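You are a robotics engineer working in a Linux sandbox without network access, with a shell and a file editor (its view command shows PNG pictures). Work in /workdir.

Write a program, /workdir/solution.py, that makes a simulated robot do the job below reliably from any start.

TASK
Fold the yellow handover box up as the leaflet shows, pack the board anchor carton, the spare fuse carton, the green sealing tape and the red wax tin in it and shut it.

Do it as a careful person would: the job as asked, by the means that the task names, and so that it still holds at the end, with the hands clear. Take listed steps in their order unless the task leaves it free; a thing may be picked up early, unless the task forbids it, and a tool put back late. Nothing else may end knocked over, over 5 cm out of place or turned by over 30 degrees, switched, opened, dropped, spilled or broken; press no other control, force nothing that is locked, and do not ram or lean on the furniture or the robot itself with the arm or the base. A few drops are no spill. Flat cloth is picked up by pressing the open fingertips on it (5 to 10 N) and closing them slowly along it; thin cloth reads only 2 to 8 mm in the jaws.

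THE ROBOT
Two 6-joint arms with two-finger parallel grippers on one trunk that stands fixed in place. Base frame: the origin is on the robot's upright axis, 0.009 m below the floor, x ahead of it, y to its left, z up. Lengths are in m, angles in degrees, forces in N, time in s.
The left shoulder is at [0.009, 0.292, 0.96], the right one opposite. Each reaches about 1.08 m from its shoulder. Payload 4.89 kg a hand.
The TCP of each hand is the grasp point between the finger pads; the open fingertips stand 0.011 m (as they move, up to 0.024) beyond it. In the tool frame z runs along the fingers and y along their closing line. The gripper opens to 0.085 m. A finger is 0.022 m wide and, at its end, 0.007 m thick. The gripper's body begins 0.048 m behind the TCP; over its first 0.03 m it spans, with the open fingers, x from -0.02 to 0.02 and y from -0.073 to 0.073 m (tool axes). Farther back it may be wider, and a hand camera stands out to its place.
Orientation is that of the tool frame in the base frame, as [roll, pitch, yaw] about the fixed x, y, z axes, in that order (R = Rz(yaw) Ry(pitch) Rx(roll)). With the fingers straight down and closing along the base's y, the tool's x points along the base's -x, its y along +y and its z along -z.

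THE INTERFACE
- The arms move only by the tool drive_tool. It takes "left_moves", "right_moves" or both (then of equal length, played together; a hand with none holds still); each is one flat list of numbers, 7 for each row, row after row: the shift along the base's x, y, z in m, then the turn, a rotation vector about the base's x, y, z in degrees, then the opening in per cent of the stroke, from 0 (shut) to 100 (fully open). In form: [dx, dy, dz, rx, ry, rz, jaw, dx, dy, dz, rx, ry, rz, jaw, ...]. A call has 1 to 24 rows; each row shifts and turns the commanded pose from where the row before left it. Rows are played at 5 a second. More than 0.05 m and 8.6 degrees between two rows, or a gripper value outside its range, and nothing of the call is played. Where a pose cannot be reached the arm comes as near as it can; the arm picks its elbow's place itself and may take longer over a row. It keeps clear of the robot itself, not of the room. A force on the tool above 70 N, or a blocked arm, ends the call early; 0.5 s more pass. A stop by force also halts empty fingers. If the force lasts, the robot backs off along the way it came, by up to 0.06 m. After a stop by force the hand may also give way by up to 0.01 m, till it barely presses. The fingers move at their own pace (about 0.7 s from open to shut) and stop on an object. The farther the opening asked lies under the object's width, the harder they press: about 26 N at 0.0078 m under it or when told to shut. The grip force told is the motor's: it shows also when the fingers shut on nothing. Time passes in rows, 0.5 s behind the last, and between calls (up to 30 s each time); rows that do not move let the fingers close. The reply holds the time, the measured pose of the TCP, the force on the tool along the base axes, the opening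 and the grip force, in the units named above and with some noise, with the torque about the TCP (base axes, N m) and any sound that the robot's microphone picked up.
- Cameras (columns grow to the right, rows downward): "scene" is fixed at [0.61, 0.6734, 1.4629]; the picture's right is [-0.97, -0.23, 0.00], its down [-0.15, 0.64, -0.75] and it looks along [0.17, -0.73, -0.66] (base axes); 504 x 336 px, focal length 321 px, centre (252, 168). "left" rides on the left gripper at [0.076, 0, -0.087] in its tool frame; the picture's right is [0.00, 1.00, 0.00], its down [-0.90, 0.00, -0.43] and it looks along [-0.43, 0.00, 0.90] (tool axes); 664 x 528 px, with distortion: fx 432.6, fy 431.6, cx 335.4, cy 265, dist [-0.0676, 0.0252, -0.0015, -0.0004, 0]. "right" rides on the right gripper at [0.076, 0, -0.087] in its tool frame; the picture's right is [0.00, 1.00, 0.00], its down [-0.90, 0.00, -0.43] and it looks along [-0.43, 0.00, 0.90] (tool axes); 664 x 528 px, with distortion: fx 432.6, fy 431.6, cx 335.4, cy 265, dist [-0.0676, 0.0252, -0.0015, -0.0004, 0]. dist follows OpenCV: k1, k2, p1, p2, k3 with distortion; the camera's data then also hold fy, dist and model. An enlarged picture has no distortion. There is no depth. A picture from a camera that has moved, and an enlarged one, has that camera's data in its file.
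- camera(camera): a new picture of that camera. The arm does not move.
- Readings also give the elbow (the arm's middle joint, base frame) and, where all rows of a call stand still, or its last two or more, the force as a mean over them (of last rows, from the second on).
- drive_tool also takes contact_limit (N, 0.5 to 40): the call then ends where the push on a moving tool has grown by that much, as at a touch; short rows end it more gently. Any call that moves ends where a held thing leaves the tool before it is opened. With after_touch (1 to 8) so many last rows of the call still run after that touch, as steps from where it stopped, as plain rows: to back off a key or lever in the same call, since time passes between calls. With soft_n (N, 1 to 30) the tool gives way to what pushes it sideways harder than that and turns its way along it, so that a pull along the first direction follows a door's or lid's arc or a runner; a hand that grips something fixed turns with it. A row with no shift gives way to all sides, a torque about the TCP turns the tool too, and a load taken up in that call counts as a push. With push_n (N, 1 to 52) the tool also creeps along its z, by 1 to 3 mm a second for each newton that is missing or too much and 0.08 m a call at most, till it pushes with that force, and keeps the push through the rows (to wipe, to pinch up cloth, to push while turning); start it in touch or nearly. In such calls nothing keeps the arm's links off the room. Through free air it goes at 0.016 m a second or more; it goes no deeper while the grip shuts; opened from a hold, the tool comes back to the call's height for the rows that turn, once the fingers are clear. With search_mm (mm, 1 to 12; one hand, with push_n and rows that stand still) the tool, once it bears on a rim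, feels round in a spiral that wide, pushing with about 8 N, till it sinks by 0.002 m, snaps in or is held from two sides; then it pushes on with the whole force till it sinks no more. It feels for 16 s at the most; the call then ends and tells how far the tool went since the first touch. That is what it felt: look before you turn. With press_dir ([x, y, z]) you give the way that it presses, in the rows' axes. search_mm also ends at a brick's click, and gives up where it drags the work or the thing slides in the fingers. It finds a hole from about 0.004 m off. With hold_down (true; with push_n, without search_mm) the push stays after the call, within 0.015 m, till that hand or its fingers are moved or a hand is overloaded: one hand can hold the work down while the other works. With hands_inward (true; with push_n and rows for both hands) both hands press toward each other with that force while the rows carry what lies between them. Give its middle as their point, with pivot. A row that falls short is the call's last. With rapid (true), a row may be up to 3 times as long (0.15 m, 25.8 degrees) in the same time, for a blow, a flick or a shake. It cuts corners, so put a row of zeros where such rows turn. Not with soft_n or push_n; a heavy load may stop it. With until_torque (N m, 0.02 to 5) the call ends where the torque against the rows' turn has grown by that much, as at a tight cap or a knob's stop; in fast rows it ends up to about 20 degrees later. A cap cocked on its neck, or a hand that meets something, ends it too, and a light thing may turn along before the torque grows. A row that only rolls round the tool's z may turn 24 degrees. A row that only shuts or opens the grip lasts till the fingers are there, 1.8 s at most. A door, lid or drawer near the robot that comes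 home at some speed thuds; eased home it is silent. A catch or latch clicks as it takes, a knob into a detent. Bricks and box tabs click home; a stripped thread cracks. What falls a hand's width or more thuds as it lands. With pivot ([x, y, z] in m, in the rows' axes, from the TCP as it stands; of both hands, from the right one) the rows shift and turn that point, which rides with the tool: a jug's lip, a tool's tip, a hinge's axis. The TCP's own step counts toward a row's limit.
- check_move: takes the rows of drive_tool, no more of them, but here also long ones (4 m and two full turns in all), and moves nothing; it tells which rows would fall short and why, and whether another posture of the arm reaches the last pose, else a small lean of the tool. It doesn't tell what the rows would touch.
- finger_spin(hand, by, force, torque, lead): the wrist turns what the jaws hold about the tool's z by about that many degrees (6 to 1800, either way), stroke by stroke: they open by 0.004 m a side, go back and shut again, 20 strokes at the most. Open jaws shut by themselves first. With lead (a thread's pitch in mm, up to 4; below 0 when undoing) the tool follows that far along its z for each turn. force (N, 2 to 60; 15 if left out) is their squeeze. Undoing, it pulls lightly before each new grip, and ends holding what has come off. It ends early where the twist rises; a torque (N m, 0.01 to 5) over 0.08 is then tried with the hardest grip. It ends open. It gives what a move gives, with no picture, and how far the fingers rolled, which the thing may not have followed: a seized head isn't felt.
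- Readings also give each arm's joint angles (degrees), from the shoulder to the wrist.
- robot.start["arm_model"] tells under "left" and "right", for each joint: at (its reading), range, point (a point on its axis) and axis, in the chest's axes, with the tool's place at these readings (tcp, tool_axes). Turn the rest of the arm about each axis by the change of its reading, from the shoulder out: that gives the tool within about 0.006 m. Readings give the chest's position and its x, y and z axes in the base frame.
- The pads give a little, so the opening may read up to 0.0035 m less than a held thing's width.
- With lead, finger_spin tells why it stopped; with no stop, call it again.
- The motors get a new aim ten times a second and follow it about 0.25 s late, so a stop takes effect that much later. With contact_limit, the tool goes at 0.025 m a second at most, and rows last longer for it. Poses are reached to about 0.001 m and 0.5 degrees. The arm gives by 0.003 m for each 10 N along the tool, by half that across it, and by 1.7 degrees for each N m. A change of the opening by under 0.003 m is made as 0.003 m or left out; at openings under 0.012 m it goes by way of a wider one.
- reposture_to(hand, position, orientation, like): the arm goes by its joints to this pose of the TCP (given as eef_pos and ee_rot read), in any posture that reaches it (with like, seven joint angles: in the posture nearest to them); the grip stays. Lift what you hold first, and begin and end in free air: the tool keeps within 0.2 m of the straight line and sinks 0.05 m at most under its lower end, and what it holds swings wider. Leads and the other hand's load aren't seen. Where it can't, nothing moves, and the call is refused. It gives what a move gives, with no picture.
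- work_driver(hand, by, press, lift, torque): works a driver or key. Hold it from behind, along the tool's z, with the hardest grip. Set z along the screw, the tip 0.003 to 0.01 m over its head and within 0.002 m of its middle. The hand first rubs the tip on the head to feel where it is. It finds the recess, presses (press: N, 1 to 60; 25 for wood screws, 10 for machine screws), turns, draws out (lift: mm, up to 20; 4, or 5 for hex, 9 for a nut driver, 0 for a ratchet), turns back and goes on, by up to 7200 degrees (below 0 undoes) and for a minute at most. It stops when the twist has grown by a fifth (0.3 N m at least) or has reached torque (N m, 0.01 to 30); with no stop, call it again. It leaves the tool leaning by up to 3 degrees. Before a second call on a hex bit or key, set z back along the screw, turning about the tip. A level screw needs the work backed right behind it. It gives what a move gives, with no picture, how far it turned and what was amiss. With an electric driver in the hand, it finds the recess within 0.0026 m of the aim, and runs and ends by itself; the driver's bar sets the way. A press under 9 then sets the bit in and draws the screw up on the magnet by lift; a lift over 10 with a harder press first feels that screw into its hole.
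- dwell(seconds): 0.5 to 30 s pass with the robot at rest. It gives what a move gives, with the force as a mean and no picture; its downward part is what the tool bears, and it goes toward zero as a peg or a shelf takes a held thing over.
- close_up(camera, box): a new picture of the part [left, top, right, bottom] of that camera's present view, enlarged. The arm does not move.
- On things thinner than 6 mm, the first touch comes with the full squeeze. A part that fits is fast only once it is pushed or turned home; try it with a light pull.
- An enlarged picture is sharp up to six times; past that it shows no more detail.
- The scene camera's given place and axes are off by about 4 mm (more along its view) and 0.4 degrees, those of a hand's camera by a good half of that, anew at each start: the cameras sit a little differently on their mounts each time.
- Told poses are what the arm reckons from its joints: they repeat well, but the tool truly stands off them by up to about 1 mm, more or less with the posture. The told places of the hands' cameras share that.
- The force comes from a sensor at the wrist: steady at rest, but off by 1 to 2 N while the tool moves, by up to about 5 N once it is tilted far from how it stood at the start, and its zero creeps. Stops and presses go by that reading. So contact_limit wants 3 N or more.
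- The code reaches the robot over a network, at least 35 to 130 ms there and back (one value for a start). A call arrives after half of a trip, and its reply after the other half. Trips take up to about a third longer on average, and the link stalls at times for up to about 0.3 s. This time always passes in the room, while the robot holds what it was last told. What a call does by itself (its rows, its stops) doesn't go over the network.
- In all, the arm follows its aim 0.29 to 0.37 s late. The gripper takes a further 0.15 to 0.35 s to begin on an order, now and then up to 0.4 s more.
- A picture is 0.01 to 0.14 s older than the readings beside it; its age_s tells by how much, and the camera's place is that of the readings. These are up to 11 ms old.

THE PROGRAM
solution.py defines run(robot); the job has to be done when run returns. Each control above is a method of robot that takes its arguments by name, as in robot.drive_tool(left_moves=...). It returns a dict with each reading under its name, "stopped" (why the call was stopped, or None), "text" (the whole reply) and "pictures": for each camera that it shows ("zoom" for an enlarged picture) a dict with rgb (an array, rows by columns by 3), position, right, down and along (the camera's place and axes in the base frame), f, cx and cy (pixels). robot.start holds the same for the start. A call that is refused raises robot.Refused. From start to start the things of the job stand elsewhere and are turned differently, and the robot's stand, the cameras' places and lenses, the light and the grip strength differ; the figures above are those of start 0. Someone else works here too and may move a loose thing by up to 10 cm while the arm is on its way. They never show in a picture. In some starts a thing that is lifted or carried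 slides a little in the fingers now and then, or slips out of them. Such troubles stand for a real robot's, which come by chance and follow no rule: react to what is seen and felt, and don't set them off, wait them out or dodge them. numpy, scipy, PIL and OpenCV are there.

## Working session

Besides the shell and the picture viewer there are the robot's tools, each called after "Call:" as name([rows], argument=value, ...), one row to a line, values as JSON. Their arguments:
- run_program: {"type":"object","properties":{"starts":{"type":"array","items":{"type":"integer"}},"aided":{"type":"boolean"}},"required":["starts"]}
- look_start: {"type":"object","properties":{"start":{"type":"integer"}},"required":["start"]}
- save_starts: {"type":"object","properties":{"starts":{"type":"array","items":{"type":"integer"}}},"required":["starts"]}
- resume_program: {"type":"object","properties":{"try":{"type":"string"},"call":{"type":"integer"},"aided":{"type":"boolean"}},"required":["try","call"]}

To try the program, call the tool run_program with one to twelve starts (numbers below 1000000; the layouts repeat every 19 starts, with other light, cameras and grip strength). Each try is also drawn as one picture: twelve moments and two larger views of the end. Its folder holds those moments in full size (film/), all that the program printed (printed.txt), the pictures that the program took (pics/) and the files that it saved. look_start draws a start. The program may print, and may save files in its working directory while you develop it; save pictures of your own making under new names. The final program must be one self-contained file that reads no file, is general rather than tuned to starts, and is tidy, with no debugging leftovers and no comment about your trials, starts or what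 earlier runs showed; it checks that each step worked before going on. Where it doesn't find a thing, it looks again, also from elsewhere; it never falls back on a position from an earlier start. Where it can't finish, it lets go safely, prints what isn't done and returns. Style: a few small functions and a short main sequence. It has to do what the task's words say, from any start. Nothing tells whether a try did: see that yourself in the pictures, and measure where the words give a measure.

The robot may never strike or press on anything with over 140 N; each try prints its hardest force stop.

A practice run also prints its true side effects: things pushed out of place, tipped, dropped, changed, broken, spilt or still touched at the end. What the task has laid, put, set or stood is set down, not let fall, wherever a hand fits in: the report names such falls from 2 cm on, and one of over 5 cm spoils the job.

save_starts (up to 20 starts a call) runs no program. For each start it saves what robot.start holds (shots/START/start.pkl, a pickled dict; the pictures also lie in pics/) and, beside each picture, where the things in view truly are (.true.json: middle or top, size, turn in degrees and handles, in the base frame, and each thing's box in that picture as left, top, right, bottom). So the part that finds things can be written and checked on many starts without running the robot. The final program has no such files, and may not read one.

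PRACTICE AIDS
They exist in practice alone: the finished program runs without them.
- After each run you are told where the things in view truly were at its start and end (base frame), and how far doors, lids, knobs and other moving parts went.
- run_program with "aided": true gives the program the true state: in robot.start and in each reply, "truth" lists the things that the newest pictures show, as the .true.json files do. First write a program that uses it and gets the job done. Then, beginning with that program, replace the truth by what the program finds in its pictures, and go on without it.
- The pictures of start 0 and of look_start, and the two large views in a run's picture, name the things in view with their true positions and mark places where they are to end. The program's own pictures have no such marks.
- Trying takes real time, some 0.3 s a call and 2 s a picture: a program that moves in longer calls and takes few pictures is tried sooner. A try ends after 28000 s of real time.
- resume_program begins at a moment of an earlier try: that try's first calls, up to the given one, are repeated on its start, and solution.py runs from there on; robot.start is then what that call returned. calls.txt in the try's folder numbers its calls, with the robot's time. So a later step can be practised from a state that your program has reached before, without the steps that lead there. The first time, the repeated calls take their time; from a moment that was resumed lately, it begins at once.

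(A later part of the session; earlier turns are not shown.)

```bash
cd /workdir; grep EXP runs/045_start0/log.txt | cut -c5-
```

```text
r l6 p9 a0 s3: a0 0.0 z0 -0.0 F 9,4 | 5 lag 0.40 F 10; 10 lag 0.52 F 11; 13 lag 1.21 F 11; 13 lag 1.11 F 9;
l l6 p9 a0 s3: a0 0.0 z0 0.2 F 13,8 | 3 lag 0.14 F 10; 8 lag 0.28 F 9; 11 lag 1.19 F 8; SLIP
r l6 p13 a0 s3: a0 0.1 z0 0.2 F 12,1 | 6 lag 0.09 F 11; 11 lag 0.32 F 11; 14 lag 0.33 F 11; 14 lag 0.58 F 9;
l l6 p13 a0 s3: a0 0.0 z0 0.2 F 13,4 | 3 lag -0.05 F 9; 8 lag 0.29 F 9; SLIP
r l3 p9 a0 s3: a0 0.1 z0 -0.3 F 13,2 | 6 lag 0.41 F 11; 10 lag 0.48 F 11; 15 lag 0.78 F 11; 15 lag 1.10 F 9;
l l3 p9 a0 s3: a0 0.0 z0 -0.0 F 8,5 | 4 lag 0.19 F 8; 8 lag 0.52 F 7; SLIP
r l3 p13 a0 s3: a0 0.6 z0 0.3 F 16,0 | 7 lag 0.34 F 14; 11 lag 0.37 F 13; 14 lag 0.98 F 11; 14 lag 1.40 F 11;
l l3 p13 a0 s3: a0 0.0 z0 0.1 F 12,5 | 4 lag -0.05 F 10; 8 lag 0.85 F 9; SLIP
r l6 p11 a0 s0.7: a0 0.4 z0 0.5 F 13,1 | 14 lag 0.46 F 11; 14 lag 0.63 F 8;
l l6 p11 a0 s0.7: a0 0.0 z0 0.2 F 12,2 | SLIP
r l4 p11 a8 s3: a0 0.3 z0 1.5 F 13,-0 | 6 lag 0.27 F 10; 12 lag 0.51 F 11; 15 lag 1.04 F 9; 14 lag 1.28 F 8;
l l4 p11 a8 s3: a0 0.1 z0 1.6 F 14,5 | 5 lag 0.14 F 10; 10 lag 0.46 F 11; SLIP
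r l12 p11 a0 s3: a0 1.2 z0 0.7 F 13,1 | 7 lag 0.28 F 11; 12 lag 0.52 F 12; 15 lag 0.70 F 10; 15 lag 0.73 F 10;
l l12 p11 a0 s3: a0 0.0 z0 0.7 F 12,6 | 4 lag 0.20 F 9; 8 lag 0.53 F 9; SLIP
r l6 p9 a0 s3: a0 2.6 z0 -0.0 F 11,2 | 8 lag 0.27 F 12; 13 lag 0.30 F 12; 16 lag 0.75 F 11; 16 lag 0.75 F 10;
l l6 p9 a0 s3: a0 0.0 z0 0.3 F 14,6 | 4 lag -0.07 F 10; 9 lag 0.35 F 10; 13 lag 0.92 F 10; 13 lag 1.25 F 9;
r l6 p13 a0 s3: a0 3.7 z0 -0.1 F 14,2 | 9 lag 0.16 F 12; 14 lag 0.37 F 11; 18 lag 0.83 F 11; 18 lag 0.69 F 10;
l l6 p13 a0 s3: a0 0.0 z0 0.3 F 15,5 | 4 lag -0.05 F 11; 9 lag 0.39 F 11; 13 lag 0.62 F 12; 13 lag 0.95 F 10;
r l3 p9 a0 s3: a0 4.9 z0 -0.5 F 8,1 | 10 lag 0.41 F 7; 16 lag 0.61 F 8; 19 lag 0.99 F 8; 19 lag 0.99 F 7;
l l3 p9 a0 s3: a0 0.0 z0 -0.0 F 14,7 | 3 lag 0.01 F 12; 8 lag 0.37 F 11; 12 lag 0.60 F 10; 12 lag 0.95 F 9;
r l3 p13 a0 s3: a0 6.2 z0 -0.3 F 13,2 | 12 lag 0.09 F 11; 17 lag 0.41 F 11; 21 lag 0.74 F 10; 21 lag 0.67 F 9;
l l3 p13 a0 s3: a0 0.0 z0 -0.0 F 15,6 | 4 lag 0.26 F 12; 9 lag 0.30 F 12; 12 lag 0.68 F 12; 12 lag 0.81 F 10;
r l6 p11 a0 s0.7: a0 7.3 z0 -0.1 F 10,2 | 20 lag 0.72 F 7; 20 lag 0.72 F 6;
l l6 p11 a0 s0.7: a0 0.0 z0 0.4 F 17,5 | 14 lag 0.40 F 11; 14 lag 0.53 F 11;
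r l4 p11 a8 s3: a0 7.5 z0 1.2 F 9,2 | 14 lag 0.52 F 10; 18 lag 0.57 F 9; 22 lag 0.90 F 7; 22 lag 1.10 F 7;
l l4 p11 a8 s3: a0 0.1 z0 1.6 F 16,6 | 3 lag 0.09 F 13; 8 lag 0.30 F 12; 11 lag 0.54 F 11; 12 lag 0.63 F 10;
r l12 p11 a0 s3: a0 9.0 z0 1.0 F 11,1 | 15 lag 0.41 F 9; 20 lag 0.51 F 8; 24 lag 0.72 F 7; 24 lag 0.75 F 7;
l l12 p11 a0 s3: a0 0.0 z0 0.8 F 15,7 | 4 lag 0.22 F 11; 9 lag 0.32 F 10; 12 lag 0.56 F 10; 12 lag 0.62 F 9;
```

```bash
cd /workdir && cat parts && ls dev && wc -l dev/*.py
```

```text
core see plan items hold fold front lid pack shut
core.py
dbg.py
fold.py
front.py
hold.py
items.py
lid.py
pack.py
plan.py
see.py
shut.py
y1.py
y2.py
y3.py
  182 dev/core.py
   98 dev/dbg.py
  153 dev/fold.py
   96 dev/front.py
   70 dev/hold.py
   63 dev/items.py
   84 dev/lid.py
  120 dev/pack.py
  119 dev/plan.py
  170 dev/see.py
   53 dev/shut.py
   13 dev/y1.py
    1 dev/y2.py
   27 dev/y3.py
 1249 total
```

```bash
cd /workdir && cat dev/core.py dev/hold.py
```

```text
"""Folds the handover box as its leaflet shows, packs the four spares and shuts the lid.

Lengths are in millimetres and angles in degrees. The work frame rides on the box: it starts on the
table under the middle of the box's floor, with x away from the robot, y toward the lid and z up.
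"""
import re
from typing import NamedTuple

import cv2
import numpy as np
from scipy.ndimage import map_coordinates
from scipy.optimize import least_squares
from scipy.spatial.transform import Rotation

X, Y, Z = np.eye(3)
HANDS = ("left", "right")
OTHER = {"left": "right", "right": "left"}
SHOULDER = {"left": np.array([60.0, 420, 960]), "right": np.array([60.0, -420, 960])}
FIRST_GUESS = {"x": 750.0, "y": 0.0, "z": 745.0, "yaw": 0.0}

CARD = 2.8
HALF_X, HALF_Y, EAR_Y, WING_X = 91.5, 96.5, 93.2, 87.0
WALL, WALL_TOP, LID, FLAP = 53.2, 6.7, 183.0, 43.3
FRONT_X = -18.0
FRONT_HINGE = np.array([FRONT_X, -HALF_Y, CARD / 2])
BACK_HINGE = np.array([0, HALF_Y, CARD / 2])
SIDES = {1: "far", -1: "near"}
ENDS = {1: "back", -1: "front"}


class Failed(Exception):
    pass


# ---------------------------------------------------------------- moving

def unit(v):
    return np.asarray(v, float) / np.linalg.norm(v)


def sin(deg):
    return np.sin(np.radians(deg))


def cos(deg):
    return np.cos(np.radians(deg))


def turn(axis, deg):
    return Rotation.from_rotvec(unit(axis) * deg, degrees=True).as_matrix()


def pointing(camera_side, lean_to=X, lean=0.0, aside=0.0):
    """Tool axes: fingers down, the wrist leaning by aside toward the camera's side, then by lean toward lean_to."""
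    x = unit(camera_side)
    return turn(np.cross(Z, lean_to), lean) @ turn(np.cross(Z, x), aside) @ np.column_stack([x, np.cross(-Z, x), -Z])


def finger_length(gap):
    return np.interp(gap, [0, 8, 21, 32, 43, 54, 64, 75, 85], [24.3, 24.6, 24.3, 23.6, 22.4, 20.6, 18.3, 15.1, 11.3])


def pose(point, axes, gap=0.0, finger=None):
    """Way point that puts the fingertips' middle, or the pad edge of the finger on that side, at point."""
    tcp = np.asarray(point, float) - finger_length(gap) * axes[:, 2]
    if finger is not None:
        tcp = tcp - np.sign(axes[:, 1] @ finger) * axes[:, 1] * gap / 2
    return tcp, axes, gap


def frame(figures):
    return np.array([figures["x"], figures["y"], figures["z"]]), turn(Z, figures["yaw"])


class Rig:
    """The two hands, driven in the work frame, and what is known of the box, the table and the cameras' mounts."""

    def __init__(self, robot):
        self.robot = robot
        self.known = dict(FIRST_GUESS)
        self.table_edge, self.leaflet, self.items = None, None, {}
        self.reading = robot.dwell(seconds=0.5)
        self.aim = {hand: self.measured(hand) for hand in HANDS}
        self.heard = ""

    def local(self, point):
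        origin, axes = frame(self.known)
        return (point - origin) @ axes

    def world(self, point):
        origin, axes = frame(self.known)
        return origin + point @ axes.T

    def measured(self, hand):
        axes = Rotation.from_euler("xyz", self.reading[hand + "_ee_rot"], degrees=True).as_matrix()
        return np.array(self.reading[hand + "_eef_pos"]) * 1000, axes, min(85, self.gap(hand))

    def gap(self, hand):
        return self.reading[hand + "_opening"] * 1000

    def force(self, hand):
        return self.reading[hand + "_contact_force"] @ frame(self.known)[1]

    def standing(self, hand, by=(0, 0, 0)):
        """The way point where the hand really is, shifted."""
        tcp, axes, gap = self.measured(hand)
        return self.local(tcp) + by, frame(self.known)[1].T @ axes, gap

    def shifted(self, hand, by=(0, 0, 0), gap=None):
        """The way point that the hand was last sent to, shifted."""
        tcp, axes, old_gap = self.aim[hand]
        return self.local(tcp) + by, frame(self.known)[1].T @ axes, old_gap if gap is None else gap

    def tip(self, hand, finger=None):
        tcp, axes, gap = self.standing(hand)
        return tcp - pose((0, 0, 0), axes, gap, finger)[0]

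    def aim_here(self, hand):
        self.aim[hand] = (*self.measured(hand)[:2], self.aim[hand][2])

    def note(self, reading):
        self.reading = reading
        self.heard += " ".join(re.findall(r"heard: (.*)", reading["text"]))

    def wait(self, seconds):
        self.note(self.robot.dwell(seconds=seconds))

    def steps(self, hand, goals, step):
        """Cuts the way from the hand's last aim through the goals into steps that one row can make."""
        steps = [self.aim[hand]]
        for p1, r1, g1 in goals:
            p0, r0, g0 = steps[-1]
            spin = Rotation.from_matrix(r1 @ r0.T)
            n = int(max(np.linalg.norm(p1 - p0) / step, np.degrees(spin.magnitude()) / 8)) + 1
            steps += [(p0 + (p1 - p0) * i / n, Rotation.from_rotvec(spin.as_rotvec() * i / n).as_matrix() @ r0,
                       g0 + (g1 - g0) * i / n) for i in range(1, n + 1)]
        return steps

    def play(self, hand, steps, options):
        rows = [[*(p1 - p0) / 1000, *Rotation.from_matrix(r1 @ r0.T).as_rotvec(degrees=True), np.clip(gap / 0.85, 0, 100)]
                for (p0, r0, _), (p1, r1, gap) in zip(steps, steps[1:])]
        self.note(self.robot.drive_tool(**{hand + "_moves": np.ravel(rows).tolist()}, **options))
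        self.aim[hand] = steps[-1]
        short = re.findall(r"short by ([\d.]+) m and ([\d.]+) deg", self.reading["text"])
        for each in HANDS if self.reading["stopped"] else [hand] if short else []:
            self.aim_here(each)
        if any(float(way) > 0.015 or float(angle) > 10 for way, angle in short):
            raise Failed(f"the {hand} hand does not reach")

    def move(self, hand, *path, step=30, **options):
        """Drives through the way points; False if a touch that was asked for ended the move early."""
        goals = [(self.world(tcp), frame(self.known)[1] @ axes, gap) for tcp, axes, gap in path]
        while goals:
            steps = self.steps(hand, goals, step)
            self.play(hand, steps[:25], options)
            goals = steps[25:]
            if self.reading["stopped"]:
                if "contact_limit" in options:
                    return False
                gave_way = re.search(r"row (\d+).*left the tool", self.reading["text"])
                if not gave_way:
                    raise Failed(f"the {hand} hand was stopped")
                goals = steps[int(gave_way[1]):]
        return True

    def travel(self, hand, goal):
        """From free air to the goal, first up and last down, the camera passing on the robot's side."""
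        self.wait(0.5)
        self.aim_here(hand)
        start = self.shifted(hand)
        height = min(max(start[0][2], goal[0][2]), 125)
        path = [(np.append(tcp[:2], max(tcp[2], height)), axes, gap) for tcp, axes, gap in (start, goal)]
        headings = [np.degrees(np.arctan2(-axes[1, 0], -axes[0, 0])) for _, axes, _ in path]
        if abs(headings[1] - headings[0]) > 120:
            path.insert(1, ((path[0][0] + path[1][0]) / 2, pointing(turn(Z, np.mean(headings)) @ -X), goal[2]))
        self.move(hand, *path, goal)

    def set_gap(self, hand, gap):
        """Moves only the fingers; a hand that opens first gives up any strain."""
        tcp, axes, _ = self.standing(hand) if gap > self.aim[hand][2] else self.shifted(hand)
        self.move(hand, (tcp, axes, self.aim[hand][2]), *[(tcp, axes, gap)] * 3)

# ---------------------------------------------------------------- holding and sliding the box

def touch_card(rig, hand, point, axes, gap=0):
    """Sets the fingertips on the flat card at point; gives the force of the free hand, or None if they land elsewhere."""
    spot = np.array([*point, CARD])
    rig.travel(hand, pose(spot + 70 * Z, axes, gap))
    if rig.move(hand, pose(spot + 14 * Z, axes, gap), step=5, contact_limit=6):
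        free = rig.force(hand)
        if not rig.move(hand, pose(spot - 8 * Z, axes, gap), step=2, contact_limit=4):
            return free


def bear_down(rig, hand, free, force):
    for share in (0.4, 0.8, 1, 1):
        excess = rig.force(hand) - free - share * force * Z
        rig.move(hand, rig.shifted(hand, excess * (0.3, 0.3, 0.5)), step=4)
    rig.move(hand, *[rig.shifted(hand)] * 3, push_n=force, press_dir=[0, 0, -1], hold_down=True)


def let_go(rig, hand):
    tcp, axes, _ = rig.standing(hand, 3 * Z)
    rig.move(hand, (tcp, axes, rig.aim[hand][2]), step=8)
    rig.move(hand, rig.shifted(hand, 30 * Z - 80 * axes[:, 2]))


def hold_down(rig, hand, point, axes, force=42):
    """Pins the card to the table at point, and has the other hand see that the box lies as thought."""
    for attempt in range(3):
        free = touch_card(rig, hand, point, axes)
        if free is not None:
            bear_down(rig, hand, free, force)
            if fit_box(rig, [take_view(rig, OTHER[hand])]) and np.linalg.norm(rig.tip(hand)[:2] - point) < 8:
                return
        let_go(rig, hand)
        look(rig)
    raise Failed("the box could not be held down")


def best_shift(rig, tasks, supported, footprint):
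    """The shortest slide after which each task is in some hand's reach and the box lies on the table, clear of all else."""
    shifts = grid(260, 5).reshape(-1, 3)
    margins = [np.max([spare_reach(rig, hand, (tcp + shifts, axes, gap)) for hand in hands], axis=0)
               for hands, (tcp, axes, gap) in tasks]
    margins += [off_table_edge(rig, rig.world(shifts + (*point, 0))) for point in supported]
    things = [(point, 20) for point in rig.leaflet] + [(foot, 68) for foot, _ in rig.items.values()]
    for point, radius in things:
        for start, end, half in footprint:
            outside = abs(rig.local(point) - shifts - (start + end) / 2 * Y)[:, :2] - (half, (end - start) / 2)
            margins.append(np.linalg.norm(outside.clip(0), axis=1) + outside.max(axis=1).clip(None, 0) - radius)
    worst = np.min(margins, axis=0)
    if worst[len(shifts) // 2] > min(worst.max() - 4, 10):
        return 0 * Z
    return shifts[np.argmax(np.minimum(worst, 25) - 0.05 * np.linalg.norm(shifts, axis=1))]


def slide_box(rig, *needs):
    """Draws the box over the table under a fingertip, till it lies as best_shift wants it."""
    for attempt in range(4):
        look(rig)
        shift = best_shift(rig, *needs)
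        if np.linalg.norm(shift) < 8:
            return
        stand_by(rig, "right", max(-shift[1], 0))
        if touch_card(rig, "left", (0, 20), pointing(-X, -X, 12)) is not None:
            rig.move("left", rig.shifted("left", -7 * Z), step=3)
            rig.move("left", rig.shifted("left", shift), step=12)
            rig.known["x"], rig.known["y"], _ = rig.world(rig.tip("left") - 20 * Y)
        let_go(rig, "left")
    look(rig)
```

```bash
cd /workdir && cat dev/fold.py
```

```text
# ---------------------------------------------------------------- folding

def swing(hinge, out, radius, angle, behind=0.0):
    """The point of a panel that is folded up by angle about its hinge; behind is the way off its outer side."""
    return hinge + radius * (cos(angle) * out + sin(angle) * Z) + behind * (sin(angle) * out - cos(angle) * Z)


def expect(rig, low, high, *creases):
    for name in creases:
        if not low < rig.known[name] < high:
            raise Failed(f"the {name} stands at {rig.known[name]:.0f} degrees")


def pry_up(rig, hand, axes, hinge, out, width, to):
    """Lifts a flat panel by pressing one pad against its edge and going along that edge's arc; False if it slips off."""
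    def at(radius, up, angle=0):
        return pose(swing(hinge, out, radius, angle) + (up - CARD / 2) * Z, axes, 85, out)

    def pressure(angle):
        return (rig.force(hand) - free) @ swing(0, out, 1, angle)

    skim = 0.5 if -10 < off_table_edge(rig, rig.world(hinge + width * out)) < 20 else -2.5
    rig.travel(hand, at(width + 11, 70))
    rig.move(hand, at(width + 11, 7))
    free = rig.force(hand)
    rig.move(hand, at(width + 11, skim), step=3)
    for radius in width - np.arange(0, 13, 3):
        rig.move(hand, at(radius, skim), step=3)
        if pressure(0) > 6.5:
            break
    radius, level = (rig.tip(hand, out) - hinge) @ out - 4, rig.tip(hand, out)[2]
    rig.move(hand, at(radius, level - 2))
    for angle in (4, *np.linspace(10, to, 6)):
        rig.move(hand, at(radius, level, angle - 3), at(radius, level, angle), step=max(3, width / 40))
        radius = max(radius - np.clip((9 * cos(angle) - pressure(angle)) / 3, -2, 2), width - 16)
    rig.wait(2)
    felt = np.linalg.norm(rig.force(hand) - free) > 2
    rig.move(hand, at(width + 12, 0, to), step=4)
    return felt


def bend_over(rig, hand, axes, hinge, out, width, to):
    """Pushes a half raised panel over to that angle and lets it spring back slowly; False if it was not felt."""
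    def at(angle):
        if angle < 95:
            point = swing(hinge, out, width, angle, CARD / 2) + 12 * axes[:, 2]
        else:
            point = swing(hinge, out, width - 12, angle, CARD / 2)
        return pose(point, axes, 85, out)

    outside = hinge + (width + 8) * out
    rig.move(hand, pose(outside + width * Z, axes, 85, out), pose(outside + 4 * Z, axes, 85, out))
    free = rig.force(hand)
    rig.move(hand, *[at(a) for a in np.linspace(20, to, 20)], step=12)
    rig.wait(4)
    felt = np.linalg.norm(rig.force(hand) - free) > 2
    rig.move(hand, *[at(a) for a in np.linspace(to, 45, 12)], pose(outside + 75 * Z, axes, 85, out))
    return felt


def fold_panel(rig, camera_side, hinge, out, width, to):
    panel = pointing(camera_side, out, 6), np.array([*hinge, CARD / 2]), out, width
    for attempt in range(7):
        if pry_up(rig, "left", *panel, 52) and bend_over(rig, "left", *panel, to):
            return
    raise Failed("a panel could not be folded")


def fold_ear(rig, hand, side, end):
    """Grips an ear and turns it round its hinge, with the side wall leaning out so that the ear clears the floor."""
    def at(angle, gap=0, lean=7, away=(0, 0, 0)):
        along = cos(angle) * end * Y - sin(angle) * side * X
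        point = turn(side * Y, lean) @ (40 * along + 26 * Z) + (side * HALF_X, end * EAR_Y, CARD / 2)
        return *pose(point + away, pointing(side * along, side * X, lean))[:2], gap

    beside = 24 * side * X
    for attempt in range(2):
        rig.travel(hand, at(0, 85, 0, beside - 10 * Z))
        rig.move(hand, at(0, 30, 4, beside / 3), at(0, 8), at(0), at(0), at(0), step=5)
        if holds_card(rig, hand):
            rig.move(hand, *[at(a) for a in np.linspace(0, 140, 20)])
            rig.wait(4)
            rig.move(hand, *[at(a) for a in np.linspace(140, 82, 9)], at(82, lean=1))
        held = holds_card(rig, hand)
        rig.set_gap(hand, 25)
        rig.move(hand, rig.shifted(hand, 60 * Z))
        if held:
            rig.known.update({f"{SIDES[side]} {ENDS[end]} ear": 81, f"{SIDES[side]} side": 89})
            return
    raise Failed("an ear could not be held")


def take_end(rig, hand, hinge, out, length, lift, aside=0):
    """Lifts the free end of a flat run of panels till it stays off the table, slips a finger under it and grips it."""
    def scoop(angle, beyond=0, gap=85, axes=pointing(-X, out, 30)):
        return pose(swing(bend, out, radius + beyond, angle) - swing(0, out, 22, 60), axes, gap, out)

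    bend, radius = hinge + 38 * out, length - 38
    low, gripping = np.degrees(np.arcsin(22 / radius)), pointing(-X, out, 30, aside)
    for attempt in range(8):
        if pry_up(rig, hand, pointing(-X, out, 6), bend, out, radius, lift) or attempt % 2:
            rig.move(hand, *[scoop(a, 25) for a in np.linspace(lift, low, 4)])
            rig.move(hand, *[scoop(a) for a in np.linspace(low, 60, 8)], step=12)
            rig.move(hand, *[scoop(60, 0, gap, gripping) for gap in (60, 30, 0, 0, 0, 0, 0)], step=4)
            if holds_card(rig, hand):
                return
            rig.set_gap(hand, 40)
    raise Failed("the end of the card could not be gripped")


def holds_card(rig, hand):
    return 1 < rig.gap(hand) < 9


def place_blank(rig):
    """bring the blank within reach"""
    def upright(x, y):
        return pose((x, y, 60), pointing(-X))

    tasks = [(["left"], upright(133, 45)), (["left"], upright(128, 133)), (HANDS, upright(128, -133)),
             (["right"], upright(FRONT_X, -125)), (["right"], grip_inner_wall(82, 40, 0))]
    slide_box(rig, tasks, [(-70, -75), (-70, 75), (-20, -185)], [(-152, 310, 143), (-215, 376, 85)])


def raise_sides(rig):
    """raise the sides"""
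    hold_down(rig, "right", (0, -50), pointing(-X, -Y, 40))
    for side, where in SIDES.items():
        fold_panel(rig, Y, (side * HALF_X, 45), side * X, 52, 176)
        rig.known.update({f"{where} side": 93, f"{where} back ear": -43, f"{where} front ear": -43})
    stand_by(rig, "left")
    if not fit_box(rig, [take_view(rig, "left")], *[name for name in PANELS if rig.known.get(name)]):
        raise Failed("the sides do not stand")
    expect(rig, 70, 115, "far side", "near side")


def turn_ears_in(rig):
    """turn the ears in"""
    for side in SIDES:
        fold_ear(rig, "left", side, 1)
    let_go(rig, "right")
    look(rig)
    hand = max(HANDS, key=lambda each: spare_reach(rig, each, pose((128, -133, 60), pointing(-X))))
    if hand == "left":
        hold_down(rig, "right", (-20, -185), pointing(-X, -Y, 30), 25)
    else:
        hold_down(rig, "left", (0, 50), pointing(-X, Y, 40))
    for side in SIDES:
        fold_ear(rig, hand, side, -1)
    stand_by(rig, hand)
    let_go(rig, OTHER[hand])
    look(rig)
```

```bash
cd /workdir && cat dev/front.py dev/lid.py
```

```text
ASIDE = 28


def inner_wall(wall, top, inner, reach, behind=0.0):
    """A point of the inner wall, for the angles of the front wall's three creases."""
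    fold = swing(swing(FRONT_HINGE, -Y, WALL, wall), -Y, WALL_TOP, wall + top)
    return swing(fold, -Y, reach, wall + top + inner, behind)


def grip_inner_wall(wall, top, inner, gap=0):
    return pose(inner_wall(wall, top, inner, 23), pointing(-X, Y, wall + top + inner - 90, ASIDE), gap)


def straddle(inside, outside, aside=ASIDE):
    """Way point with one fingertip on each of two points, astride a corner of the box."""
    span = inside - outside
    out = -np.sign(span[1]) * Y
    lean = np.degrees(np.arctan2(span[2], abs(span[1])))
    return pose(outside, pointing(-X, out, lean, aside), np.linalg.norm(span), out)


def raise_front(rig):
    """raise the front wall"""
    hold_down(rig, "left", (0, 10), pointing(-X, Y, 40))
    take_end(rig, "right", FRONT_HINGE, -Y, 109.5, 70, ASIDE)
    rig.move("right", grip_inner_wall(30, 28, 0), grip_inner_wall(60, 18, 0), grip_inner_wall(92, 12, 0), step=8)


def crease_inner_wall(rig):
    """Bends the inner wall over while the front wall is laid back, so that it does not catch the ears."""
    for angles in (((70, 28, 0), (45, 58, 0), (20, 100, 0)), ((40, 75, 0), (60, 55, 0), (82, 40, 0))):
        rig.move("right", *[grip_inner_wall(*each) for each in angles], step=8)
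        rig.wait(3)
        if not holds_card(rig, "right"):
            raise Failed("the inner wall slipped out")
    rig.move("right", grip_inner_wall(60, 45, 0), grip_inner_wall(38, 50, 0), step=8)
    rig.set_gap("right", 30)
    rig.move("right", rig.shifted("right", 50 * Z))


def pinch_front(rig, gap):
    """Takes a new, deep grip on the double wall."""
    def at(width, z):
        return pose((FRONT_X, -HALF_Y - CARD / 2, z), pointing(-X, aside=ASIDE), width, -Y)

    wide = rig.gap("right") + 4
    rig.set_gap("right", wide)
    rig.move("right", at(wide, 15), *[(*at(max(gap, WALL_TOP + CARD), 17)[:2], gap)] * 6, step=4)


def roll_front(rig):
    """roll the front wall over the ears"""
    def outside(z):
        return np.array([FRONT_X, -HALF_Y - CARD / 2, z])

    crease_inner_wall(rig)
    rig.heard = ""
    span = inner_wall(90, 4, 66, 38, 3) - outside(41)
    tips = [inner_wall(wall, 2, inner, 38, 3) for wall, inner in ((37, 48), (52, 56), (70, 62), (90, 68))]
    rig.move("right", *[straddle(tip, tip - span) for tip in (tips[0] + (0, -35, 60), tips[0] + (0, -25, 0))])
    rig.move("right", *[straddle(tip, tip - span) for tip in tips], step=6)
    for top, inner, z in ((20, 70, 41), (30, 80, 38), (40, 90, 33), (50, 100, 25)):
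        rig.move("right", *[straddle(inner_wall(90, top, inner, 38, 1.4), outside(z))] * 2, step=4)
        if rig.force("right")[2] > 35:
            raise Failed("the inner wall jams")
    pinch_front(rig, 14)


def lock_front(rig):
    """lock the tabs of the front wall"""
    def thumb(z):
        return pose((62, -92 - (z - 56) / 5, z), pointing(Y, Y, 12))

    pinch_front(rig, 16)
    let_go(rig, "left")
    rig.travel("left", thumb(72))
    free = rig.force("left")
    for gap, force in ((16, 30), (0, 40), (0, 46), (0, 46), (18, 40), (0, 52), (0, 52)):
        if "click" in rig.heard:
            break
        pinch_front(rig, gap)
        rig.move("right", rig.shifted("right", -5 * Z), step=3)
        for z in range(54, 25, -4):
            rig.move("left", thumb(z), step=3)
            if (rig.force("left") - free)[2] > force:
                break
        rig.wait(3)
        rig.set_gap("right", rig.gap("right") + 5)
        rig.move("left", thumb(72), step=5)
    stand_by(rig, "left")
    rig.set_gap("right", 40)
    rig.move("right", rig.shifted("right", 70 * Z))
    if "click" not in rig.heard:
        raise Failed("the tabs did not click")
    rig.known.update({"front": 90, "wall top": 88, "inner wall": 92, "far front ear": 90, "near front ear": 90})

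HOLDING = pointing(-X, -X, 25)


def on_lid(wall, lid, reach, behind=0.0):
    return swing(swing(BACK_HINGE, Y, WALL, wall), Y, reach, wall + lid, behind)


def on_flap(wall, lid, flap, reach, behind=0.0):
    return swing(on_lid(wall, lid, LID), Y, reach, wall + lid + flap, behind)


def place_tray(rig):
    """bring the lid within reach"""
    tasks = [(["right"], pose((12, 132, 60), HOLDING)), (["right"], pose((40, 41, 60), pointing(-X, -X, 12))),
             (["left"], pose((118, 290, 60), pointing(-X))), (["left"], pose((0, 150, 300), pointing(-X)))]
    slide_box(rig, tasks, [(-65, -75), (-65, 75), (-40, 290)], [(-105, 376, 95), (150, 310, 140)])


def grip_flap(wall, lid, flap, gap=0, reach=21):
    return pose(on_flap(wall, lid, flap, reach), pointing(-X, Y, 90 - wall - lid - flap), gap)


def lead_flap(rig, *stations, reach=21):
    """Takes the gripped flap through sets of angles of back wall, lid and flap, and lets go of it at the last."""
    for start, end in zip(stations, stations[1:]):
        rig.move("left", *[grip_flap(*angles, 0, reach) for angles in np.linspace(start, end, 12)], step=20)
        rig.wait(3)
        if not holds_card(rig, "left"):
            raise Failed("the flap slipped out")
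    rig.set_gap("left", 50)
    rig.move("left", grip_flap(*stations[-1], 50, 90))
    rig.known.update(zip(("back", "lid", "flap"), stations[-1]))
    stand_by(rig, "left")
    let_go(rig, "right")
    look(rig, "back", "lid", "flap")


def raise_back(rig):
    """raise the back wall"""
    hold_down(rig, "right", (35, -30), pointing(-Y, -X, 38))
    take_end(rig, "left", BACK_HINGE, Y, WALL + LID + FLAP, 50)
    rig.move("left", grip_flap(53, 0, 0, reach=40), step=2, contact_limit=7)
    reach = np.linalg.norm(rig.tip("left") - BACK_HINGE) - WALL - LID
    lead_flap(rig, (30, 28, 0), (90, 18, 0), (26, 30, 0), reach=reach + 10)
    expect(rig, 15, 70, "back")


def pin_lid(rig):
    """fold the wings and the flap"""
    def pin(share):
        point = on_lid(share * rig.known["back"], share * rig.known["lid"], 25, -CARD / 2) + (12, 0, 5)
        return pose(point, HOLDING, 85, Y)

    rig.travel("right", pin(1.2))
    free = rig.force("right")
    rig.move("right", *[pin(share) for share in np.linspace(1, 0, 8)], step=5)
    bear_down(rig, "right", free, 45)
    rig.known.update(back=0, lid=0, flap=0)
    stand_by(rig, "left")
    if not fit_box(rig, [take_view(rig, "left")]):
        raise Failed("the lid does not lie flat")


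def fold_wings(rig):
    """fold the wings and the flap"""
    for side, where in SIDES.items():
        fold_panel(rig, Y, (side * WING_X, 290), side * X, 42.5, 175)
        rig.known[f"{where} wing"] = 97
    fold_panel(rig, -X, (0, HALF_Y + WALL + LID), Y, FLAP, 98)
    rig.known.update(back=4, lid=4, flap=52)
    stand_by(rig, "left")
    let_go(rig, "right")
    look(rig, "back", "lid", "flap")


def crease_lid(rig):
    """raise the lid"""
    hold_down(rig, "right", (35, -30), pointing(-Y, -X, 38))
    angles = [rig.known[name] for name in ("back", "lid", "flap")]
    rig.travel("left", grip_flap(*angles, 50, 90))
    rig.move("left", grip_flap(*angles, 40, 23), *[grip_flap(*angles)] * 5, step=10)
    lead_flap(rig, angles, (10, 82, 45), (82, 22, 32), (32, 42, 50))
    expect(rig, 15, 70, "back", "lid")
```

```bash
cd /workdir && cat dev/pack.py dev/shut.py dev/items.py
```

```text
# ---------------------------------------------------------------- packing

def item_place(rig, item):
    foot, along = rig.items[item.name]
    return rig.local(foot), along @ frame(rig.known)[1]


def room_for_hand(rig, item, axes):
    """How far the open fingers stay from the walls and from the other items, when they stand astride this one."""
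    outline = [(x * half, y * (item.width / 2 + 7 + thick), -height) for x in (-1, 0, 1) for y in (-1, 1)
               for height, half, most in ((0, 11, 7), (18, 11, 10), (36, 12, 14), (54, 15, 27)) for thick in (0, most / 2, most)]
    points = item_place(rig, item)[0] + outline @ axes.T
    gaps = [abs(abs(points[:, :2] / (HALF_X, EAR_Y)).max(axis=1) - 1) * HALF_X - 5]
    for other in set(ITEMS) - {item}:
        foot, along = item_place(rig, other)
        way = abs((points - foot) @ np.column_stack([along, np.cross(Z, along), Z]))
        gaps.append((way - (other.length / 2, other.width / 2, 21)).max(axis=1))
    return np.min(gaps)


def choose_grip(rig, item):
    """The room, the camera's side and the lean of the best grip across the item."""
    foot, along = item_place(rig, item)
    home = toward_shoulder(rig, "right", foot)
    sides = [along, -along] if item.length > item.width else [turn(Z, a) @ home for a in range(-100, 101, 10)]
    grips = []
    for side in sides:
        for lean in (0, 12, 19, 26):
            axes = pointing(side, side, lean)
            room, reach = room_for_hand(rig, item, axes), spare_reach(rig, "right", pose(foot, axes))
            grips.append((4 * min(reach, 12) + 4 * min(room, 8) + 10 * side @ home - abs(lean - 12) / 5, room, side, lean))
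    return max(grips, key=lambda grip: grip[0])[1:]


def draw_clear(rig, item):
    """Draws an item that the fingers do not fit round away from the wall, under a fingertip."""
    foot = item_place(rig, item)[0] * (1, 1, 0)
    across = X if abs(foot[0]) > abs(foot[1]) else Y
    way = (*item.berth, 0) - foot if in_box(foot) else 50 * np.sign(foot @ across) * across
    axes = pointing(-across, toward_shoulder(rig, "right", foot), 10)
    rig.travel("right", pose(foot + 80 * Z, axes))
    rig.move("right", pose(foot + 12 * Z, axes), step=4, contact_limit=4)
    rig.move("right", rig.shifted("right", -2 * Z), rig.shifted("right", way - 2 * Z), step=6)
    let_go(rig, "right")


def in_box(foot):
    return abs(foot[:2]).max() < 78


def pick(rig, item, side, lean):
    """Grips the item just above what it stands on; False if it has moved meanwhile or is not held."""
    axes, wide = pointing(side, side, lean), item.width + 14
    expected = item_place(rig, item)[0]
    rig.travel("right", pose(expected + 75 * Z, axes, 85))
    if not spot_item(rig, take_view(rig, "right"), item):
        return False
    foot = item_place(rig, item)[0]
    if np.linalg.norm(foot - expected) > 12:
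        return False
    rig.move("right", pose(foot + 60 * Z, axes, wide))
    rig.move("right", pose((*foot[:2], -3), axes, wide), step=4, contact_limit=4)
    level = rig.tip("right")[2] - 10 * sin(lean)
    if abs(level - foot[2]) < 6:
        rig.move("right", rig.shifted("right", (2 + finger_length(item.width) - finger_length(wide)) * Z))
        rig.set_gap("right", item.width - 5)
        if holds_item(rig, item):
            return True
        rig.set_gap("right", wide)
    elif level < BOARD + 3:
        rig.items[item.name][0][2] += level - foot[2]
    rig.move("right", rig.shifted("right", 80 * Z))
    return False


def holds_item(rig, item):
    return rig.reading["right_grip_force"] > 5 and -3.6 < rig.gap("right") - item.width < 6


def place(rig, item, lean):
    """Carries the item low, over the front wall, and sets it down on the floor of the box."""
    def at(x, y, height, axes=pointing(-X, -X, max(lean, 12))):
        return *pose((x, y, height + 2 + 10 * sin(lean)), axes, item.width)[:2], item.width - 5

    if not fit_box(rig, [take_view(rig, "left")], "back", "lid"):
        raise Failed("the box does not look as it should")
    start = rig.tip("right")
    path = [at(*start[:2], 42 if start[1] < -185 else 70, rig.shifted("right")[1])]
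    if start[1] < -185:
        path += [at(item.berth[0], -185, 42), at(item.berth[0], -150, 70)]
    for goal in [*path, at(*item.berth, 70)]:
        before = rig.tip("right")
        rig.move("right", goal, step=20)
        if not holds_item(rig, item):
            rig.items[item.name] = rig.world((before + rig.tip("right")) * (0.5, 0.5, 0)), X
            return
    rig.move("right", at(*item.berth, -2), step=4, contact_limit=4)
    rig.set_gap("right", item.width + 6)
    rig.move("right", rig.shifted("right", 90 * Z))
    rig.items[item.name] = rig.world(np.array([*item.berth, CARD])), X


def pack_item(rig, item):
    for attempt in range(9):
        find_items(rig, [item])
        foot = item_place(rig, item)[0]
        if np.linalg.norm(foot[:2] - item.berth) < 15 or attempt > 4 and in_box(foot):
            return
        room, side, lean = choose_grip(rig, item)
        if room < -2:
            draw_clear(rig, item)
        elif pick(rig, item, side, lean):
            place(rig, item, lean)
    raise Failed(f"the {item.name} could not be packed")


def pack(rig):
    """pack the spares"""
    for item in ITEMS:
        pack_item(rig, item)
# ---------------------------------------------------------------- shutting

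BEHIND_WALL = np.array([0, HALF_Y + CARD / 2, 46])


def behind_lid(lid):
    return straddle(on_lid(90, lid, 45, CARD / 2), BEHIND_WALL, 0)


def bring_lid_over(rig):
    """With the box held by its front wall, pushes the back wall upright and the lid half way over."""
    rig.travel("right", pose((0, -91, 72), pointing(-X, -Y, 35)))
    free = rig.force("right")
    rig.move("right", rig.shifted("right", -15 * Z), step=3)
    bear_down(rig, "right", free, 25)
    span = on_lid(90, 50, 45, 3) - BEHIND_WALL
    tips = [on_lid(*angles, 45, 3) for angles in np.linspace((rig.known["back"], rig.known["lid"]), (90, 50), 5)]
    hover(rig, "left", (-170, 340, 310), pointing(-X, Y, 20))
    rig.travel("left", straddle(tips[0] + (0, 90, 70), tips[0] + (0, 90, 70) - span, 0))
    rig.move("left", straddle(tips[0] + 30 * Y, tips[0] + 30 * Y - span, 0))
    rig.move("left", *[straddle(tip, tip - span, 0) for tip in tips], step=6)
    rig.move("right", rig.standing("right"), rig.standing("right", (0, -10, 10)), rig.standing("right", (0, -70, 20)))


def tuck_flap(rig):
    """One hand bends the flap square and leads it behind the front wall while the other lowers the lid."""
    def before_flap(lid, flap, off=4):
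        return pose(on_flap(90, lid, flap, 21, off), pointing(-X, -Y, 55))

    rig.travel("right", before_flap(66, 50, 50))
    rig.move("left", behind_lid(58), behind_lid(66), step=3)
    rig.move("right", before_flap(66, 50, 10), step=8)
    rig.move("right", *[before_flap(66, flap) for flap in (62, 75, 88, 107)], step=3)
    rig.move("right", *[before_flap(lid, 107) for lid in (71, 75, 79.5)], step=4)
    rig.move("left", behind_lid(73), behind_lid(81), step=3)
    rig.move("right", rig.shifted("right", (0, -50, 35)), step=8)
    rig.move("left", *[behind_lid(lid) for lid in (86, 91, 94)], step=3)
    rig.wait(4)
    rig.move("left", rig.shifted("left", (0, 6, 20)), rig.shifted("left", (0, 120, 100)), step=8)


def shut_lid(rig):
    """shut the lid"""
    for attempt in range(3):
        look(rig, "back", "lid", "flap")
        ajar = dict(rig.known)
        bring_lid_over(rig)
        tuck_flap(rig)
        rig.known.update(dict.fromkeys(PANELS.keys() - {"floor"}, 90))
        if looks_right(rig, "back", "lid") and rig.known["back"] + rig.known["lid"] > 174:
            return
        rig.known = ajar
    raise Failed("the lid does not stay shut")
# ---------------------------------------------------------------- finding the spares

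class Item(NamedTuple):
    name: str
    length: float
    width: float
    hue: float | None
    colour_height: float
    berth: tuple


ITEMS = (Item("red wax tin", 52, 52, 352, 17, (-42, 43)),
         Item("spare fuse carton", 68, 42, None, 10, (32, 43)),
         Item("board anchor carton", 75, 46, 225, 10, (-30, -27)),
         Item("green sealing tape", 50, 50, 130, 10, (43, -25)))
BOARD = 12


def colour_mask(view, item):
    hue, saturation, value = cv2.cvtColor(view.rgb, cv2.COLOR_RGB2HSV).transpose(2, 0, 1)
    if item.hue is None:
        mask = (value < 0.6 * np.median(value)) & (value * (saturation - 0.15) < 9)
    else:
        mask = (abs((hue - item.hue + 180) % 360 - 180) < (18 if item.hue > 300 else 35)) & (value * (saturation - 0.2) > 10)
    return np.uint8(mask & (view.fingers == 0))


def spot_item(rig, view, item):
    """Notes the foot and the long axis of the item, if the view shows it whole."""
    view.seek(colour_mask(view, item))
    foot = rig.items[item.name][0][2] if item.name in rig.items else rig.known["z"] + BOARD
    found = []
    for outline in patches(view, rig.known, np.append(view.eye(rig.known)[0][:2], foot + item.colour_height), 450, 1.5):
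        (x, y), sizes, angle = cv2.minAreaRect(outline)
        misfit = abs(max(sizes) - item.length - 3) + abs(min(sizes) - item.width - 3)
        if misfit < 22 and off_table_edge(rig, np.array([x, y, 0])) > 0:
            found.append((misfit, x, y, angle + 90 * (sizes[1] > sizes[0])))
    if found:
        _, x, y, angle = min(found)
        rig.items[item.name] = np.array([x, y, foot]), turn(Z, angle) @ X
    return bool(found)


def off_table_edge(rig, point):
    edge, inward = rig.table_edge
    return (point - edge[0]) @ inward


def find_items(rig, items):
    """Looks where the items were last seen, then along the table and into the box, till all are found."""
    inward = rig.table_edge[1]
    start = rig.world(0 * Z) - off_table_edge(rig, rig.world(0 * Z)) * inward
    spots = [rig.items[item.name][0] for item in items if item.name in rig.items]
    spots += [start + deep * inward + aside * np.cross(inward, Z) for aside in (420, 250, 600) for deep in (240, 130, 350)]
    for spot in [*spots, rig.world(0 * Z)]:
        side = toward_shoulder(rig, "right", rig.local(spot))
        hover(rig, "right", rig.local(spot) * (1, 1, 0) + 50 * side + 240 * Z, pointing(side, side, 10))
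        view = take_view(rig, "right")
        items = [item for item in items if not spot_item(rig, view, item)]
        if not items:
            return
    raise Failed(f"the {items[0].name} is not to be seen")
```

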